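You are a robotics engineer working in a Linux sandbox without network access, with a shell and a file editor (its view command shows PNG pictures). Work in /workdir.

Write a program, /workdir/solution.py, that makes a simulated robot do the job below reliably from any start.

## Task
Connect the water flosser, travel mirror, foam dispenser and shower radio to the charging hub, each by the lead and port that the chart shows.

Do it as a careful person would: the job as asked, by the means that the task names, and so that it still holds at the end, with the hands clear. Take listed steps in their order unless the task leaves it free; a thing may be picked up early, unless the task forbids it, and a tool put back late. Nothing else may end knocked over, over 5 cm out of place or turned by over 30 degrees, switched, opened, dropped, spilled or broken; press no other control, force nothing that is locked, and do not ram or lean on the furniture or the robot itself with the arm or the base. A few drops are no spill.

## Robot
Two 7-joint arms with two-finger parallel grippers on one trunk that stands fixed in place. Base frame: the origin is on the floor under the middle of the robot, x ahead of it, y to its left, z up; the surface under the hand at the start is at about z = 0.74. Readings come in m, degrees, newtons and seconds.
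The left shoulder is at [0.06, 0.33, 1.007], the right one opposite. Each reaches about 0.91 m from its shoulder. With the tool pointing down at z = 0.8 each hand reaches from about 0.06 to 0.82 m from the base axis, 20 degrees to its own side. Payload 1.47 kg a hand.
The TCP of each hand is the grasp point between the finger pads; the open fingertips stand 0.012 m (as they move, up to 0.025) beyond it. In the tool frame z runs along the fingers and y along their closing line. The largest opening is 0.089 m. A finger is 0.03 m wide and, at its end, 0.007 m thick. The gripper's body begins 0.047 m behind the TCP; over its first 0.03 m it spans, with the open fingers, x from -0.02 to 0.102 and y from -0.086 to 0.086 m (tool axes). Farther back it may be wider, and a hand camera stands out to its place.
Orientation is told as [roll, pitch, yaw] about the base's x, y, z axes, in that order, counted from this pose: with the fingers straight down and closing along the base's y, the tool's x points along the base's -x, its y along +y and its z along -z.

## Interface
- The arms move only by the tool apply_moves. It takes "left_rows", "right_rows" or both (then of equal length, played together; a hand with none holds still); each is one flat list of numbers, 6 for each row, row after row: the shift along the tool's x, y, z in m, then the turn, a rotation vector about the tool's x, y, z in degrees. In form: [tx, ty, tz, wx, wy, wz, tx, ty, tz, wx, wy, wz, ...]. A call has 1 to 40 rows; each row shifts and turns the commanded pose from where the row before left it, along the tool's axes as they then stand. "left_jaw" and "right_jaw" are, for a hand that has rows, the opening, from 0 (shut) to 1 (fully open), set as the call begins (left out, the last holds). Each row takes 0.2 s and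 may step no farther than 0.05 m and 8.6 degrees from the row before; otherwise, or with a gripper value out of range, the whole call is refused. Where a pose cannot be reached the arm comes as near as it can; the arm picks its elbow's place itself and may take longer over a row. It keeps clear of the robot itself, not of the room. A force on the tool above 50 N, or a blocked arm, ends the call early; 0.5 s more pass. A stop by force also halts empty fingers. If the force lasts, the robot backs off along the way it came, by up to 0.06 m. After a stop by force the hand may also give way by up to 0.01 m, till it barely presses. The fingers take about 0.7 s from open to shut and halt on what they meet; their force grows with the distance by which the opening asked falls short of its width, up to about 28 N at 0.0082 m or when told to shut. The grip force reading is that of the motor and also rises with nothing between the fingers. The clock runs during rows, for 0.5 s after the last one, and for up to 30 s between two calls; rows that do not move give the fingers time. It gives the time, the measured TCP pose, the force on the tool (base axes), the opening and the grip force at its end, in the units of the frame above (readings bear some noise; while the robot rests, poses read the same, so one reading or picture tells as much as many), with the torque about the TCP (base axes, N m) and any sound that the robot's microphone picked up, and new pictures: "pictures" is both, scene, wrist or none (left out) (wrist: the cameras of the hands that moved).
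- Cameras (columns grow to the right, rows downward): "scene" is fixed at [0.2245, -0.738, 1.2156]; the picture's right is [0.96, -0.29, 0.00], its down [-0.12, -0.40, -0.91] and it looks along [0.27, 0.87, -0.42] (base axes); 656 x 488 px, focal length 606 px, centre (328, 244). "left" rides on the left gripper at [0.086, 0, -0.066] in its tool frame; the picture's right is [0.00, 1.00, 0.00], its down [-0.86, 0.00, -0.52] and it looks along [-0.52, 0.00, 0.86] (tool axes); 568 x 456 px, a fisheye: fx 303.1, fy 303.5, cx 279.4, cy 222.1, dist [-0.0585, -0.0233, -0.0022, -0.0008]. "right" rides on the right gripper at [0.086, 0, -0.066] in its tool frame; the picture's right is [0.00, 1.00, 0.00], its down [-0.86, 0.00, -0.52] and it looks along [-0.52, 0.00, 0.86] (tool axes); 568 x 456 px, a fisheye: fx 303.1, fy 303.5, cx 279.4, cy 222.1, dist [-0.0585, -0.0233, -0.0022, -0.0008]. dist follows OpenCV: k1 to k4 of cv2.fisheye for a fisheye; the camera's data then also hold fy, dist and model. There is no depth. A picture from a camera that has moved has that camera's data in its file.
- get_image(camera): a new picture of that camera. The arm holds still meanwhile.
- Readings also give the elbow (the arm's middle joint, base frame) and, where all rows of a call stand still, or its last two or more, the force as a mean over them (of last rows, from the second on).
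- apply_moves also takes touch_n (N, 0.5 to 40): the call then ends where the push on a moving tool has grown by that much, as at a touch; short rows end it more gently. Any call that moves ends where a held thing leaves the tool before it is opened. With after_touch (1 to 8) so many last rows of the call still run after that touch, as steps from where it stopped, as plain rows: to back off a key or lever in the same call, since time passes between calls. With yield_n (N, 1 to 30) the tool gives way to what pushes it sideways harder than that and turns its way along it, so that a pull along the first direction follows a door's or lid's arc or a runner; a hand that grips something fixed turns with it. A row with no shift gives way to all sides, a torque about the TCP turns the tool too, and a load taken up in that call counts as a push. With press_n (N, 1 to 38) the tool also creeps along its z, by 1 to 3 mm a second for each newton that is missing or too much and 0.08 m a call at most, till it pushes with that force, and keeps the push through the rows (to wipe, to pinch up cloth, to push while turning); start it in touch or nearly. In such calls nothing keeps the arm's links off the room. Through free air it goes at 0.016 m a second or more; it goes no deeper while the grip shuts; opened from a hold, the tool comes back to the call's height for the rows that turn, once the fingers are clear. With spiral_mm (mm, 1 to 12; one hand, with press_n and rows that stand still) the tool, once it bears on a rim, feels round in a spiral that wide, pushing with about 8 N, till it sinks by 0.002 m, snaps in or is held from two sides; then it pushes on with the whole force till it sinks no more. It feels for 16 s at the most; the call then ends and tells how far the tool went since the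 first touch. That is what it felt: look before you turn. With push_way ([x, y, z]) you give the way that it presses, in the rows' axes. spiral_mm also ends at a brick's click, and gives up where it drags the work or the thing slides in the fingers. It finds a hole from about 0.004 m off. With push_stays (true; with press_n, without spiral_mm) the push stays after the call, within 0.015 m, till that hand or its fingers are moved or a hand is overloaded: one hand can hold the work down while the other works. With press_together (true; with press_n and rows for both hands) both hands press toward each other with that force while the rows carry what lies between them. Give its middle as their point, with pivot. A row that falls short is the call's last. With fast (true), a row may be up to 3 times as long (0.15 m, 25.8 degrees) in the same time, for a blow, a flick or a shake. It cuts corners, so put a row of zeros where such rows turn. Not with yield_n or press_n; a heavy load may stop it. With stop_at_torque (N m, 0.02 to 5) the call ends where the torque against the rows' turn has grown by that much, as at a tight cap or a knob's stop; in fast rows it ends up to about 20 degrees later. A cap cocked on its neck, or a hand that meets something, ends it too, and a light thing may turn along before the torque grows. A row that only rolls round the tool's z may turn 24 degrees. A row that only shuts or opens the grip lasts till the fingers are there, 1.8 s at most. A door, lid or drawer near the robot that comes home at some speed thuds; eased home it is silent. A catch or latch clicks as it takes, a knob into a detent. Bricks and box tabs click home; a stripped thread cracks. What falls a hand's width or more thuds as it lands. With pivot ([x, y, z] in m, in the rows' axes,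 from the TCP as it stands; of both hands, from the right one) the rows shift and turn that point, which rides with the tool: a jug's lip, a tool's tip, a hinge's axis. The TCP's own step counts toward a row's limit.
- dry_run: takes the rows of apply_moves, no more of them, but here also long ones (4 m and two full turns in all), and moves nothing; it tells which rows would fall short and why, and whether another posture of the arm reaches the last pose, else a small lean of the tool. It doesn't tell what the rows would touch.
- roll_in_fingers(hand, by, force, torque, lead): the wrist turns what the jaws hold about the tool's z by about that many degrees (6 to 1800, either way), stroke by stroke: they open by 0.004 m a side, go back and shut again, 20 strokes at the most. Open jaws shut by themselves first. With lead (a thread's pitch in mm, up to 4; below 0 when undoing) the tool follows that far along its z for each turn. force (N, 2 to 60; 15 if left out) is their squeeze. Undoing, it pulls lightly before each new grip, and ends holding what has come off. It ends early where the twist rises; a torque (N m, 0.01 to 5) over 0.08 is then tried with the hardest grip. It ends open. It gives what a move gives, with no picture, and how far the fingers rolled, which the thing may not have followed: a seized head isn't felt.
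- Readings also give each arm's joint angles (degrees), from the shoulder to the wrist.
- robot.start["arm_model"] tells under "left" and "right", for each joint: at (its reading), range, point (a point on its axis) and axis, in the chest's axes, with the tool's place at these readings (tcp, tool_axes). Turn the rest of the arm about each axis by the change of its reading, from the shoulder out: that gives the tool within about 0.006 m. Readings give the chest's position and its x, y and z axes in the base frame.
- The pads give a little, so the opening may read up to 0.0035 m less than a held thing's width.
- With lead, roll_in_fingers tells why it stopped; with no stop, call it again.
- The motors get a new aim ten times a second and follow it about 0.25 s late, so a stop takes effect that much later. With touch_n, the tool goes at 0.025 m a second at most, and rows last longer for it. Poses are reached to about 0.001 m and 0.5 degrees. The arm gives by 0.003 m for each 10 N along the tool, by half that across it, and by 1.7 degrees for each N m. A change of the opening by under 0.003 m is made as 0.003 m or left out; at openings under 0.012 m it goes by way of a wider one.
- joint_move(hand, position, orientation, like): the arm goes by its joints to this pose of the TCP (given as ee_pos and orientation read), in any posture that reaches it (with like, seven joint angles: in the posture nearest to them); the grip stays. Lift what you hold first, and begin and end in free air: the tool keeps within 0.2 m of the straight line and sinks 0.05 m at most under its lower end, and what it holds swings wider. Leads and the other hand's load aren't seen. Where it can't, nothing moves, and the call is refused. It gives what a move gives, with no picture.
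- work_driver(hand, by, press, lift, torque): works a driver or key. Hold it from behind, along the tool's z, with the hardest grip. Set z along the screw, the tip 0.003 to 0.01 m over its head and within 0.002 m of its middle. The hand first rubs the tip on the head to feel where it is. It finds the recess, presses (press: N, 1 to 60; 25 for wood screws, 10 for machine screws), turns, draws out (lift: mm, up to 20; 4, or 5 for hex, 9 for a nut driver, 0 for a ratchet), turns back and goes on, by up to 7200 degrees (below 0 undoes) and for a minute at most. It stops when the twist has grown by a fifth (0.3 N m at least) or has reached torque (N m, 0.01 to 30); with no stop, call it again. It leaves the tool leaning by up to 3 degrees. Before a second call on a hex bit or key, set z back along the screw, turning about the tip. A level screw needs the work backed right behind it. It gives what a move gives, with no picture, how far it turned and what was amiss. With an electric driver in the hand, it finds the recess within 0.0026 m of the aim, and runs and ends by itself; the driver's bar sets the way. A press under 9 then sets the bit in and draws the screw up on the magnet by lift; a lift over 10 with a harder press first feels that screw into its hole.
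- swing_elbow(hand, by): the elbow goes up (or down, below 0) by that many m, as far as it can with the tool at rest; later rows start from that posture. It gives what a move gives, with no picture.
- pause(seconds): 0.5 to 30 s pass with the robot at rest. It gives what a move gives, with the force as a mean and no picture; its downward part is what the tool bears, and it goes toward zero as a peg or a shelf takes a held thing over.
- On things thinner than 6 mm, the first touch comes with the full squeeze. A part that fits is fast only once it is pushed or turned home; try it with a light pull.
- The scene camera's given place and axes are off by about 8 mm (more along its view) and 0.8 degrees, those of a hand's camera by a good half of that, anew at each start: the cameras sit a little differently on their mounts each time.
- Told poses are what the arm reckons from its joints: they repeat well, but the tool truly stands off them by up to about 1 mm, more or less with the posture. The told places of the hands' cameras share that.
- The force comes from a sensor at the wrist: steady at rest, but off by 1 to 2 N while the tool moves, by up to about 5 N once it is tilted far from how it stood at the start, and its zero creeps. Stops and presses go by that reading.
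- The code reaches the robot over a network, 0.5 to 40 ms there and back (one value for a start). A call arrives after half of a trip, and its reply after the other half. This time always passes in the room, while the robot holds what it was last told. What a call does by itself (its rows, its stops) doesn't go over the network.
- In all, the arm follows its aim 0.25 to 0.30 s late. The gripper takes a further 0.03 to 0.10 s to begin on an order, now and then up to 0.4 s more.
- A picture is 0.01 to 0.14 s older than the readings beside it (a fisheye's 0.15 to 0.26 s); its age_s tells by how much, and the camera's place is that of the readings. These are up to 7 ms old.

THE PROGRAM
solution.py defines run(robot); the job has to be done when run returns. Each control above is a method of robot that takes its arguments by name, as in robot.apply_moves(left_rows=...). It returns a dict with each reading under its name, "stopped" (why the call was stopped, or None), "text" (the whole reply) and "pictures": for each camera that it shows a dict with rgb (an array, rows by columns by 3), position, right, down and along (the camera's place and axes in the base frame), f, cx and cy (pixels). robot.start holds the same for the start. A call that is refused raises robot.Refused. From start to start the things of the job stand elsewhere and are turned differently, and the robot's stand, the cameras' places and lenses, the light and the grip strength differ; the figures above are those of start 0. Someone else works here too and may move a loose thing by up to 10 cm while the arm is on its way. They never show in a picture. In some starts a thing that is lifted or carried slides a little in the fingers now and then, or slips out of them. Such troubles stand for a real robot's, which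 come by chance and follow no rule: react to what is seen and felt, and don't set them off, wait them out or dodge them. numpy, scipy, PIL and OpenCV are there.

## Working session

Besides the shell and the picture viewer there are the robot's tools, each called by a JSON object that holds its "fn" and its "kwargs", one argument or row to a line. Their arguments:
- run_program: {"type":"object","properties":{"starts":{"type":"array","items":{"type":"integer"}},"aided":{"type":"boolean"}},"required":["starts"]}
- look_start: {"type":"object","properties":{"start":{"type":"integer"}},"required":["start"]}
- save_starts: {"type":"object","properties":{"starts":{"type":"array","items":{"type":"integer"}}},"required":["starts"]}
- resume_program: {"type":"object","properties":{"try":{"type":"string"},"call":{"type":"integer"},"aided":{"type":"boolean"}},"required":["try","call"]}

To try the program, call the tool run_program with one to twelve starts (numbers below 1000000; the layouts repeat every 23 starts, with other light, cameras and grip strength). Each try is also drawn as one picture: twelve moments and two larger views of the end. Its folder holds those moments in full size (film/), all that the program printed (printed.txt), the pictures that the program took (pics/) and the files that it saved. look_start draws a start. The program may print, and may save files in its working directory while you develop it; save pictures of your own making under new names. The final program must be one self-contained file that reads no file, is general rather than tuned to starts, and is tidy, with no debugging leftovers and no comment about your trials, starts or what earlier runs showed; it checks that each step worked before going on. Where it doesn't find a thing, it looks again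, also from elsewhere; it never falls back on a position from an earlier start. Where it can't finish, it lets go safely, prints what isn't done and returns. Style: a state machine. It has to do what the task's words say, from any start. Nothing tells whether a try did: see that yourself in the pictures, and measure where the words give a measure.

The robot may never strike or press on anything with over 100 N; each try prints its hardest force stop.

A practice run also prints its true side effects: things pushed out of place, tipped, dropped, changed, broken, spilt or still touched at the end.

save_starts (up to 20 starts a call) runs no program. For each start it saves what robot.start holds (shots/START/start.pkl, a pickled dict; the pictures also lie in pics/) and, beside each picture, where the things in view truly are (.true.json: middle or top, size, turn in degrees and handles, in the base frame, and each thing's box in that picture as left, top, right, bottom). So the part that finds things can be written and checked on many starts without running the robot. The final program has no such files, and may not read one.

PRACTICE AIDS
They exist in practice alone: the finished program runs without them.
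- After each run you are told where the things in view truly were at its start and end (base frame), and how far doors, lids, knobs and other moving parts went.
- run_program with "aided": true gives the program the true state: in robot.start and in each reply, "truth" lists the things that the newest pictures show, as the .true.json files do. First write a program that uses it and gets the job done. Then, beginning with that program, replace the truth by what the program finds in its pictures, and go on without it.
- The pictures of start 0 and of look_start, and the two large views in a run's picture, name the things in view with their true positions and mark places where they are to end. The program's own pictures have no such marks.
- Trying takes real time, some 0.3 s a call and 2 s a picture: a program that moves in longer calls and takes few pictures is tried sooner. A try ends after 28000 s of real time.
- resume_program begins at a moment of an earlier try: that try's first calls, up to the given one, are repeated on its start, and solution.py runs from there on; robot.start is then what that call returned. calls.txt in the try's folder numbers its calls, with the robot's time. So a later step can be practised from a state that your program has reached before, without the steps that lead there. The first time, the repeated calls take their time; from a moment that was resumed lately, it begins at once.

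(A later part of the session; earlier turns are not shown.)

```bash
cd /workdir; ls; ls dev; wc -l dev/*.py
```

```text
dev
pics
runs
shots
solution.py
start0
a.png
aided008.py
avg.py
avg_dev.npy
avg_hub.npy
b.png
cal2.py
cal3.py
cam0.py
collect1.py
f1.py
f2.py
f3.py
fcal.py
fingerP.pkl
ik.py
kin.py
lib0.py
logs.py
m2.py
mont.py
mounts.pkl
out.png
p1_base.py
p2_see.py
scene0.png
scene1.png
scene2.png
scene3.png
t1.py
tb.py
tface.py
tplug.py
truth.py
view.py
vl.py
w0.png
z.png
  127 dev/aided008.py
   31 dev/avg.py
   31 dev/cal2.py
   30 dev/cal3.py
   69 dev/cam0.py
  106 dev/collect1.py
   30 dev/f1.py
   14 dev/f2.py
   20 dev/f3.py
   91 dev/fcal.py
   18 dev/ik.py
   24 dev/kin.py
   62 dev/lib0.py
    3 dev/logs.py
    9 dev/m2.py
   18 dev/mont.py
  241 dev/p1_base.py
  298 dev/p2_see.py
    9 dev/t1.py
   20 dev/tb.py
   34 dev/tface.py
   27 dev/tplug.py
   18 dev/truth.py
   15 dev/view.py
   16 dev/vl.py
 1361 total
```

```bash
cd /workdir; cat dev/p1_base.py
```

```text
"""Connects four devices to a charging hub, each by the lead and port that the chart shows.

The hand cameras are first calibrated on their own fingers. The hub and the devices are then
found, the chart is read, and each of them is pushed back against the rail, which holds it
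while a plug goes in. One plug after the other is picked up and pushed home till it clicks.
Lengths are in metres, angles in degrees, forces in newtons.
"""
from dataclasses import dataclass
from itertools import permutations, product

import cv2
import numpy as np
from scipy import ndimage
from scipy.optimize import least_squares
from scipy.spatial.transform import Rotation

X, Y, Z = np.eye(3)
SIDE = {"left": 1, "right": -1}
FULL_OPENING = 0.089

TABLE = 0.74
SOCKET_HEIGHT = 0.028
HUB = "charging hub"
PORT_OFFSETS = {1: 0.054, 2: 0.018, 3: -0.018, 4: -0.054}

BODY_LENGTH = 0.028
BODY_WIDTH = {"flat": 0.017, "round": 0.013}
BODY_HEIGHT = {"flat": 0.010, "round": 0.012}
TIP_LENGTH = {"flat": 0.009, "round": 0.010}

# Colours as log-chroma (red against cyan, green against blue), counted from white.
LEAD_COLOURS = {"red": (0.87, 0.02), "orange": (0.85, 0.65), "green": (-0.37, 0.39), "blue": (-0.72, -0.43)}
DEVICE_COLOURS = {"water flosser": (0.0, 0.0), "travel mirror": (0.17, -0.03),
                  "foam dispenser": (-0.07, 0.09), "shower radio": (0.42, 0.55)}


# ------------------------------------------------------------------ geometry

def attitude(roll=0.0, pitch=0.0, yaw=0.0):
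    """The tool's axes for an orientation as the robot tells it."""
    return Rotation.from_euler("xyz", [roll, pitch, yaw], degrees=True).as_matrix() @ np.diag([-1.0, 1.0, -1.0])


def frame(yaw, pitch=0.0):
    """Columns: ahead, left and up of something that heads `yaw` and dips its nose by `pitch`."""
    return Rotation.from_euler("yz", [pitch, yaw], degrees=True).as_matrix()


def ahead(yaw):
    return frame(yaw)[:, 0]


def leftward(yaw):
    return frame(yaw)[:, 1]


def wrapped(angle):
    return (angle + 180.0) % 360.0 - 180.0


def at_height(point, z):
    return np.array([point[0], point[1], z])


def box(*spans):
    """The corners of a box, from its span along each axis."""
    return np.array(list(product(*spans)), float)


def grid(origin, column_step, row_step, columns, rows):
    return origin + np.arange(columns)[None, :, None] * column_step + np.arange(rows)[:, None, None] * row_step


def peak_offset(before, at, after):
    """Where the parabola through three samples has its top, counted from the middle one."""
    return np.clip(0.5 * (before - after) / np.minimum(before - 2 * at + after, -1e-9), -1, 1)


# ------------------------------------------------------------------ pictures

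def chroma(rgb):
    log = np.log(np.asarray(rgb, np.float32) + 4)
    red, green, blue = log[..., 0], log[..., 1], log[..., 2]
    return np.stack([(2 * red - green - blue) / 6 ** 0.5, (green - blue) / 2 ** 0.5], -1)


class View:
    """A picture from a hand's fisheye camera, with the pose and opening of that hand."""

    def __init__(self, picture, tcp, tool, opening, mount=np.zeros(6)):
        self.picture, self.tcp, self.tool, self.opening = picture, tcp, tool, opening
        self.rgb = np.asarray(picture["rgb"], np.float32)
        told = Rotation.from_matrix(np.array([picture["right"], picture["down"], picture["along"]]).T)
        self.place = np.array(picture["position"]) + told.apply(mount[:3])
        self.axes = (told * Rotation.from_rotvec(mount[3:6])).as_matrix()
        self.focal = np.array([picture["f"], picture.get("fy", picture["f"])])
        self.centre = np.array([picture["cx"], picture["cy"]])
        self.lens = np.r_[np.array(picture["dist"])[::-1], 1.0]

    def remounted(self, mount):
        return View({**self.picture, "rgb": self.rgb}, self.tcp, self.tool, self.opening, mount)

    def project(self, points):
        local = (points - self.place) @ self.axes
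        radius = np.hypot(local[..., 0], local[..., 1]) + 1e-12
        angle = np.minimum(np.arctan2(radius, local[..., 2]), 1.3)
        bent = angle * np.polyval(self.lens, angle * angle)
        return local[..., :2] * (bent / radius)[..., None] * self.focal + self.centre

    def sample(self, image, points, outside=0):
        """The image's values at a two-dimensional array of points in the room."""
        pixels = self.project(points).astype(np.float32)
        return cv2.remap(image, pixels[..., 0], pixels[..., 1], cv2.INTER_LINEAR, borderValue=outside)

    def lowered_to(self, point, z):
        """The point at height z that lies on the same line of sight."""
        return self.place + (point - self.place) * (z - self.place[2]) / (point[2] - self.place[2])

    def outline(self, corners):
        """The mask of what a convex solid covers in the picture."""
        mask = np.zeros(self.rgb.shape[:2], np.uint8)
        hull = cv2.convexHull(np.round(self.project(corners) * 16).astype(np.int32))
        cv2.fillConvexPoly(mask, hull, 1, shift=4)
        return mask > 0

    def clear(self):
        """The mask of pixels inside the lens's circle that the gripper does not cover."""
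        rows, columns = np.indices(self.rgb.shape[:2])
        mask = np.hypot(columns - self.centre[0], rows - self.centre[1]) < 0.96 * self.focal[0]
        half, tip = self.opening / 2, fingertip(self.opening)
        parts = [box((-0.016, 0.017), (half - 0.0005, half + 0.008), (tip - 0.040, tip + 0.002)),
                 box((-0.008, 0.008), (half, half + 0.015), (tip - 0.040, tip - 0.006)),
                 box((-0.010, 0.010), (half, half + 0.022), (-0.047, tip - 0.032)),
                 box((-0.012, 0.006), (half, half + 0.058), (-0.047, -0.032)),
                 box((-0.020, 0.020), (0.0, 0.060), (-0.070, -0.045))]
        for part, side in product(parts, (1, -1)):
            mask &= ~self.outline(self.tcp + part * [1, side, 1] @ self.tool.T)
        return mask


class Scene:
    """A view's colours, balanced on the bare table, and how much each pixel looks like each lead."""

    def __init__(self, view):
        self.view = view
        self.clear = view.clear()
        smooth = cv2.GaussianBlur(view.rgb, (0, 0), 0.7)
        upper = slice(None, int(0.8 * view.centre[1]))
        self.white = np.median(smooth[upper][self.clear[upper]], axis=0)
        self.chroma = chroma(smooth) - chroma(self.white)
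        references = np.array([*LEAD_COLOURS.values(), DEVICE_COLOURS["shower radio"]], np.float32)
        lengths = np.linalg.norm(references, axis=1)
        along = self.chroma @ (references / lengths[:, None]).T
        hue = along.argmax(-1)
        pure = (along.max(-1) > 0.92 * np.linalg.norm(self.chroma, axis=-1)) & self.clear
        self.leads = {colour: np.clip((along[..., k] / lengths[k] - 0.25) / 0.4, 0, 1) * (pure & (hue == k))
                      for k, colour in enumerate(LEAD_COLOURS)}

    def others(self, colour):
        """How much each pixel looks like a lead of any other colour."""
        return sum(share for name, share in self.leads.items() if name != colour)


# ------------------------------------------------------------------ the camera's place on its mount

def fingertip(opening):
    """How far beyond the TCP the fingers' outline ends."""
    return np.interp(opening, [0.036, 0.06, FULL_OPENING], [0.02171, 0.018, 0.00954])


def finger_edges(view):
    """Points on the fingers' outline, and at each the outward normal in the picture."""
    half, tip = view.opening / 2, fingertip(view.opening)
    edges = [([0.01555, 0.003, 0.0], [0.01555, 0.0058, 0.0], Z, 5),
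             ([0.01555, 0.00686, -0.002], [0.01555, 0.00686, -0.013], Y, 10),
             ([0.011, 0.0, 0.00116], [-0.011, 0.0, 0.00116], Z, 16),
             ([-0.0149, 0.0, -0.005], [-0.0149, 0.0, -0.033], -X, 20)]
    if view.opening < 0.06:
        edges += [([0.0069, 0.01319, -0.01133], [0.0069, 0.01319, -0.02433], Y, 10),
                  ([0.0069, 0.01219, -0.00833], [0.0069, 0.01119, -0.00833], Z, 2)]
    local = []
    for (start, end, outward, count), side in product(edges, (1, -1)):
        points = np.linspace(start, end, count) + [0.0, half, tip]
        step = 0.01 * np.subtract(end, start)
        local.append(np.stack([points, points + step, points + 1e-4 * outward]) * [1, side, 1])
    room = view.tcp + np.concatenate(local, axis=1) @ view.tool.T
    pixels, further, outside = view.project(room)
    normals = (further - pixels)[:, ::-1] * [-1, 1]
    normals *= (np.sign(np.sum(normals * (outside - pixels), 1)) / np.linalg.norm(normals, axis=1))[:, None]
    return room[0], normals


def brightness_at(image, pixels, order=1):
    return ndimage.map_coordinates(image, [pixels[..., 1], pixels[..., 0]], order=order)


def rough_mount(views):
    """The shift of the camera at which the fingers' outline best parts dark from bright."""
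    prepared = [(view, ndimage.gaussian_filter(view.rgb.mean(2), 1.5), *finger_edges(view)) for view in views]

    def contrast(shift):
        total = 0.0
        for view, grey, points, normals in prepared:
            pixels = view.project(points - view.axes @ shift)
            total += np.mean(brightness_at(grey, pixels + 3 * normals) - brightness_at(grey, pixels - 3 * normals))
        return total

    shift = np.zeros(3)
    for step, count in ((0.003, 4), (0.001, 2)):
        steps = range(-count, count + 1)
        shift = max((shift + step * np.array([i, j, 1.5 * k]) for i, j, k in product(steps, repeat=3)), key=contrast)
    return np.r_[shift, 0.0, 0.0, 0.0]


def seen_edges(view, reach):
    """The fingers' outline points, where the picture shows them, their normals, and which are distinct."""
    points, normals = finger_edges(view)
    pixels = view.project(points)
    steps = np.arange(-reach, reach + 0.01, 0.25)
    grey = ndimage.gaussian_filter(view.rgb.mean(2), 0.8)
    slope = np.gradient(brightness_at(grey, pixels[:, None] + steps[None, :, None] * normals[:, None], 3), axis=1)
    best, each = np.clip(slope.argmax(1), 1, len(steps) - 2), np.arange(len(points))
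    offset = steps[best] + 0.25 * peak_offset(slope[each, best - 1], slope[each, best], slope[each, best + 1])
    return points, pixels + offset[:, None] * normals, normals, slope[each, best] > 0.4 * np.median(slope[each, best])


def calibrate(views):
    """The camera's shift and turn on its mount, and the median miss of the fingers' outline in pixels."""
    spread = np.r_[0.003, 0.003, 0.007, np.radians([0.3, 0.3, 0.3]), 0.3]
    state = np.r_[rough_mount(views), 0.0]
    for reach in (4, 2, 2):
        seen = [seen_edges(view.remounted(state), reach) for view in views]

        def misses(guess):
            return np.concatenate([(np.sum((view.remounted(guess).project(points) - found) * normals, 1)
                                    + guess[6])[distinct]
                                   for view, (points, found, normals, distinct) in zip(views, seen)])

        state = least_squares(lambda guess: np.r_[misses(guess) / 0.3, guess / spread], state,
                              loss="soft_l1", x_scale=spread).x
    return state[:6], np.median(np.abs(misses(state)))
```

```bash
cd /workdir; cat dev/p2_see.py
```

```text
# ------------------------------------------------------------------ the faces of the hub and the devices

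# Strokes in millimetres, to the right of and down from the socket's middle, as one faces it.
DIGITS = {1: [[(-3.8, 10.8), (0.5, 9.0), (0.5, 19.8)], [(-3.8, 19.9), (4.4, 19.9)]],
          2: [[(-3.7, 11), (-2, 9.2), (1.5, 9.2), (3.3, 11.5), (2, 14.5), (-3.7, 19.8), (4, 19.8)]],
          3: [[(-3.8, 10.8), (-1.5, 9.1), (1.5, 9.2), (3, 11.3), (-0.5, 14), (3.3, 16.3), (2.5, 19.2), (-1, 19.8),
               (-4, 18.3)]],
          4: [[(2, 20), (2, 8.8), (-4.5, 17.5), (4.7, 17.5)]]}
FIVE_VOLTS = [[(-3.8, 11.5), (-8, 11.5), (-8.2, 14.7), (-5, 14.3), (-3.7, 16.3), (-5.5, 18.7), (-8.5, 18)],
              [(2, 11.3), (5.3, 18.6), (8.7, 11.3)]]
MARKS_ABOVE, MARKS_BELOW = 9, 22


@dataclass
class Face:
    """The middle of a socket, or of the hub's row of ports, and the heading into it."""
    middle: np.ndarray
    yaw: float
    score: float = 0.0

    def socket(self, offset):
        return self.middle + offset * leftward(self.yaw)


def drawn_marks(is_hub):
    """What a face's sockets and lettering look like in log-brightness, at one pixel a millimetre."""
    half, fine = (68 if is_hub else 18), 8
    canvas = np.zeros(((MARKS_ABOVE + MARKS_BELOW + 1) * fine, (2 * half + 1) * fine), np.float32)

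    def stroke(points, middle, value, width):
        pixels = (np.array(points) + [middle + half + 0.5, MARKS_ABOVE + 0.5]) * fine - 0.5
        cv2.polylines(canvas, [np.round(pixels * 2).astype(np.int32)], False, value, round(width * fine), shift=1)

    if is_hub:
        for port, offset in PORT_OFFSETS.items():
            stroke([(-4.5, 0), (4.5, 0)], -1000 * offset, -0.45, 6.0)
            stroke([(-7, -3.4), (7, -3.4), (7, 3.4), (-7, 3.4), (-7, -3.4)], -1000 * offset, 0.8, 1.0)
            for line in DIGITS[port]:
                stroke(line, -1000 * offset, 1.1, 2.4)
    else:
        stroke([(0, 0), (0, 0)], 0, -1.4, 6.6)
        for line in FIVE_VOLTS:
            stroke(line, 0, -0.9, 1.7)
    return cv2.resize(canvas, None, fx=1 / fine, fy=1 / fine, interpolation=cv2.INTER_AREA)


class FaceFinder:
    """Looks for the hub's or a device's marks in a scene by correlating them with a drawing."""

    SLACK = 6

    def __init__(self, scene, is_hub):
        self.scene, self.view, self.is_hub = scene, scene.view, is_hub
        self.marks = drawn_marks(is_hub)
        self.grey = np.log(scene.view.rgb.mean(2) + 8)
        leads = ndimage.binary_dilation(sum(scene.leads.values()) > 0.3, iterations=3)
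        self.usable = (scene.clear & ~(leads & is_hub)).astype(np.float32)

    def scores(self, middle, yaw, span):
        """The correlation for shifts down (rows) and to the right (columns), in millimetres."""
        sight = middle - self.view.place
        pixel = 1000 * np.linalg.norm(sight) / self.view.focal[0]
        slant = max(sight @ ahead(yaw) / np.linalg.norm(sight), 0.3)
        marks = cv2.GaussianBlur(self.marks, (0, 0), sigmaX=0.8 * pixel, sigmaY=0.8 * pixel / slant)
        rows, columns = marks.shape
        corner = middle + 0.001 * ((columns // 2 + span) * leftward(yaw) + (MARKS_ABOVE + self.SLACK) * Z)
        points = grid(corner, -0.001 * leftward(yaw), -0.001 * Z, columns + 2 * span, rows + 2 * self.SLACK)
        grey, usable = np.moveaxis(self.view.sample(np.dstack([self.grey, self.usable]), points), -1, 0)
        grey = (grey - grey.mean()) * usable
        level = np.ones_like(marks)

        def total(image, weights):
            return cv2.matchTemplate(np.ascontiguousarray(image), weights, cv2.TM_CCORR)

        count = total(usable, level) + 1e-3
        grey_sum, marks_sum = total(grey, level), total(usable, marks)
        marks_spread = np.maximum(total(usable, marks * marks) - marks_sum ** 2 / count, 1e-6)
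        grey_spread = np.maximum(total(grey * grey, level) - grey_sum ** 2 / count, 0) + 0.05 * marks_spread
        shown = marks_spread / np.sum((marks - marks.mean()) ** 2)
        match = (total(grey, marks) - grey_sum * marks_sum / count) / np.sqrt(grey_spread * marks_spread)
        return match * np.clip(shown / (0.3 if self.is_hub else 0.9), 0, 1)

    def face_at(self, middle, yaw, scores, row, column):
        down, right = row - self.SLACK, column - scores.shape[1] // 2
        if 0 < row < scores.shape[0] - 1:
            down += peak_offset(*scores[row - 1:row + 2, column])
        if 0 < column < scores.shape[1] - 1:
            right += peak_offset(*scores[row, column - 1:column + 2])
        seen = middle - 0.001 * (right * leftward(yaw) + down * Z)
        return Face(self.view.lowered_to(seen, middle[2]), yaw, float(scores[row, column]))

    def near(self, face, span=12, turns=(0.0,)):
        """The best match close to a supposed face."""
        for _ in range(2):
            found = []
            for turn in turns:
                scores = self.scores(face.middle, face.yaw + turn, span)
                found.append(self.face_at(face.middle, face.yaw + turn, scores,
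                                          *np.unravel_index(scores.argmax(), scores.shape)))
            face, span, turns = max(found, key=lambda each: each.score), 4, [turn / 4 for turn in turns]
        return face

    def everywhere(self):
        """Matches on the table ahead of the camera, the best first."""
        turns = np.arange(-18.0, 18.1, 3.0) if self.is_hub else (-12.0, 0.0, 12.0)
        found = []
        for reach in np.arange(0.11, 0.43, 0.012):
            middle = at_height(self.view.place + reach * X, TABLE + SOCKET_HEIGHT)
            scores = self.scores(middle, 0.0, int(800 * reach))
            peaks = (scores == ndimage.maximum_filter(scores, (13, 21))) & (scores > 0.3)
            found += [self.face_at(middle, 0.0, scores, *peak) for peak in np.argwhere(peaks)]
        distinct = []
        for face in sorted(found, key=lambda each: -each.score):
            if all(np.linalg.norm(face.middle - other.middle) > 0.015 for other in distinct):
                distinct.append(face)
        return sorted((self.near(face, turns=turns) for face in distinct[:12]), key=lambda each: -each.score)

    def owner(self, face):
        """The name of the thing whose colour this face has, or None."""
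        beside = [face.socket(offset) for offset in (-0.030, -0.024, -0.012, -0.004, 0.004, 0.012, 0.024, 0.030)]
        points = np.array(beside)[None] + np.array([0.006, 0.009])[:, None, None] * Z
        usable = self.view.sample(self.usable, points) > 0.9
        if usable.sum() < 4:
            return None
        dark = np.median(self.view.sample(self.view.rgb, points)[usable].max(-1)) < 0.53 * self.scene.white.max()
        colour = np.median(self.view.sample(self.scene.chroma, points)[usable], axis=0)
        if self.is_hub:
            return HUB if dark else None
        misses = {name: np.linalg.norm(colour - known) / (0.06 + 0.25 * np.linalg.norm(known))
                  for name, known in DEVICE_COLOURS.items()}
        name = min(misses, key=misses.get)
        return name if misses[name] < 1 else None


def faces_in(scene):
    """The best match for each thing that the scene shows."""
    faces = {}
    for is_hub in (True, False):
        finder = FaceFinder(scene, is_hub)
        for face in finder.everywhere():
            faces.setdefault(finder.owner(face), face)
    faces.pop(None, None)
    return faces


# ------------------------------------------------------------------ the chart

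def best_order(evidence):
    """From evidence[row][name]: the greatest sum that gives each row a name of its own."""
    return np.max([sum(row[name] for row, name in zip(evidence, names)) for names in permutations(evidence[0])], axis=0)


def read_chart(view, hub):
    """The chart's lines as (port, lead colour, device), or None where they are not plain to see.

    Its rows run from port 1 down to port 4; each shows a line in its lead's colour that ends in
    a label of its device's colour.
    """
    step, down = 0.0015, frame(0.0, 15.0) @ -Z
    corner = np.array([hub.middle[0] + 0.17, view.place[1] + 0.39, TABLE + 0.20]) - 0.17 * down
    points = grid(corner, -step * Y, step * down, 520, 220)
    flat = view.sample(view.rgb, points)
    brightness = flat.mean(2)
    colours = chroma(flat) - chroma(np.median(flat[brightness >= np.percentile(brightness, 93)], axis=0))
    colours *= (brightness > 0.3 * brightness.max())[..., None]
    best = None
    for pitch in np.arange(18.0, 29.1, 1.0):
        stripe = cv2.blur(colours, (round(3 * pitch), 3))
        stripe -= 0.5 * (np.roll(stripe, 6, 0) + np.roll(stripe, -6, 0))
        patch = cv2.blur(colours, (round(2.2 * pitch), round(0.5 * pitch)))
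        lines, labels = {}, {}
        for name, (a, b) in LEAD_COLOURS.items():
            along, across = stripe @ np.array([a, b], np.float32), stripe @ np.array([-b, a], np.float32)
            lines[name] = np.minimum((along - 1.5 * np.abs(across)) / (a * a + b * b), 0.3) / 0.3
        for name, known in DEVICE_COLOURS.items():
            miss = np.linalg.norm(patch - np.array(known, np.float32), axis=-1) / (0.1 + 0.4 * np.linalg.norm(known))
            labels[name] = np.maximum(1 - miss, -0.5)

        def by_rows(maps, right, lower):
            return [{name: np.roll(each, (-round((row + lower) * pitch), -round(right * pitch)), (0, 1))
                     for name, each in maps.items()} for row in (-1.5, -0.5, 0.5, 1.5)]

        line_rows = by_rows({name: ndimage.maximum_filter1d(each, 5, 0) for name, each in lines.items()}, -1.8, 0.12)
        label_rows = by_rows(labels, 1.75, 0.0)
        total = best_order(line_rows) + best_order(label_rows)
        spot = np.unravel_index(total.argmax(), total.shape)
        if best is None or total[spot] > best[0]:
            best = total[spot], [[{name: each[spot] for name, each in row.items()} for row in rows]
                                 for rows in (line_rows, label_rows)]
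    leads, devices = ([max(row, key=row.get) for row in rows if max(row.values()) > 0.25] for rows in best[1])
    if len(set(leads)) < 4 or len(set(devices)) < 4:
        return None
    return list(zip(PORT_OFFSETS, leads, devices))


# ------------------------------------------------------------------ the plugs

@dataclass
class Plug:
    """The middle of a plug's body, the heading of its tip, and how well a picture bears it out."""
    kind: str
    middle: np.ndarray
    yaw: float
    pitch: float = 0.0
    score: float = 0.0

    def points(self, local):
        return self.middle + np.asarray(local) @ frame(self.yaw, self.pitch).T

    def tip(self):
        return self.points((BODY_LENGTH / 2 + TIP_LENGTH[self.kind]) * X)

    def solids(self):
        """The body and the sleeve round the cable behind it."""
        length, width, height = BODY_LENGTH / 2, BODY_WIDTH[self.kind] / 2, BODY_HEIGHT[self.kind] / 2
        rim = [(np.cos(angle), np.sin(angle)) for angle in np.arange(8) * np.pi / 4]
        body = box((-length, length), (-width, width), (-height, height))
        sleeve = [(x, radius * y, radius * z) for x, radius in ((-length, 0.0033), (-length - 0.016, 0.0021))
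                  for y, z in rim]
        return self.points(body), self.points(sleeve)


def lying(kind, place, yaw):
    return Plug(kind, at_height(place, TABLE + BODY_HEIGHT[kind] / 2), yaw)


class PlugFitter:
    """Fits a plug's silhouette to the pixels of one colour round a place."""

    def __init__(self, scene, colour, place):
        self.view = scene.view
        radius = 0.036 * self.view.focal[0] / np.linalg.norm(place - self.view.place)
        rows, columns = np.indices(scene.clear.shape)
        column, row = self.view.project(place)
        hidden = ndimage.binary_dilation(scene.others(colour) > 0.3, iterations=2) & (scene.leads[colour] < 0.5)
        inside = np.hypot(columns - column, rows - row) < radius
        self.pixels = np.stack([columns[inside], rows[inside]], 1).astype(np.float32)
        self.own, self.known = scene.leads[colour][inside], (scene.clear & ~hidden)[inside]

    def depth_inside(self, plug):
        """How far each pixel lies inside the plug's silhouette; below 0 outside."""
        depths = []
        for solid in plug.solids():
            hull = cv2.convexHull(self.view.project(solid).astype(np.float32))[:, 0]
            normals = (np.roll(hull, -1, 0) - hull)[:, ::-1] * np.float32([-1, 1])
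            normals /= np.linalg.norm(normals, axis=1)[:, None] + 1e-9
            depths.append((normals @ self.pixels.T - np.sum(normals * hull, 1)[:, None]).min(0))
        return np.maximum(*depths)

    def misses(self, plug):
        return (np.clip(0.5 + self.depth_inside(plug) / 2.5, 0, 1) - self.own) * self.known

    def cost(self, plug):
        return np.sum(self.misses(plug) ** 2)

    def fit(self, make, count):
        """The best of the plugs that `make` gives for `count` changes in millimetres or degrees."""
        if not len(self.pixels):
            return make(np.zeros(count))
        start = np.ones(count)
        changes = least_squares(lambda shifted: self.misses(make(shifted - start)), start, diff_step=0.05,
                                max_nfev=15, ftol=1e-3).x - start
        plug = make(changes)
        depth = self.depth_inside(plug)
        band = 0.004 * self.view.focal[0] / np.linalg.norm(plug.middle - self.view.place)
        inner, rim = (depth > 0.5) & self.known, (depth < -1) & (depth > -1 - band) & self.known
        if inner.any() and rim.any():
            shown = min(1.0, inner.sum() / (0.5 * (depth > 0.5).sum()))
            plug.score = float(shown * (self.own[inner].mean() - self.own[rim].mean()))
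        return plug

    def on_table(self, place):
        """The plug of either kind, heading any way, that best explains the pixels."""
        fits = []
        for kind in BODY_WIDTH:
            yaw = min(range(-180, 180, 15), key=lambda each: self.cost(lying(kind, place, each)))
            for heading in (yaw, wrapped(yaw + 180)):
                fits.append(self.fit(lambda change: lying(kind, place + 0.001 * np.r_[change[:2], 0.0],
                                                          heading + 3 * change[2]), 3))
        return min(fits, key=self.cost)


def loose_plugs(scene, colour, last_x):
    """The plugs of one colour that lie on the table, up to the x given."""
    view, step = scene.view, 0.0015
    corner = np.array([last_x - 0.42, view.place[1] - 0.36, TABLE + 0.005])
    points = grid(corner, step * Y, step * X, 480, 280)
    mass = cv2.GaussianBlur(view.sample(scene.leads[colour], points), (0, 0), 0.005 / step)
    peaks = np.argwhere((mass == ndimage.maximum_filter(mass, 17)) & (mass > 0.47))
    plugs = []
    for peak in sorted(peaks, key=lambda each: -mass[tuple(each)])[:6]:
        place = points[tuple(peak)]
        plug = PlugFitter(scene, colour, place).on_table(place)
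        if plug.score > 0.55 and all(np.linalg.norm(plug.middle - other.middle) > 0.012 for other in plugs):
            plugs.append(plug)
    return plugs
```

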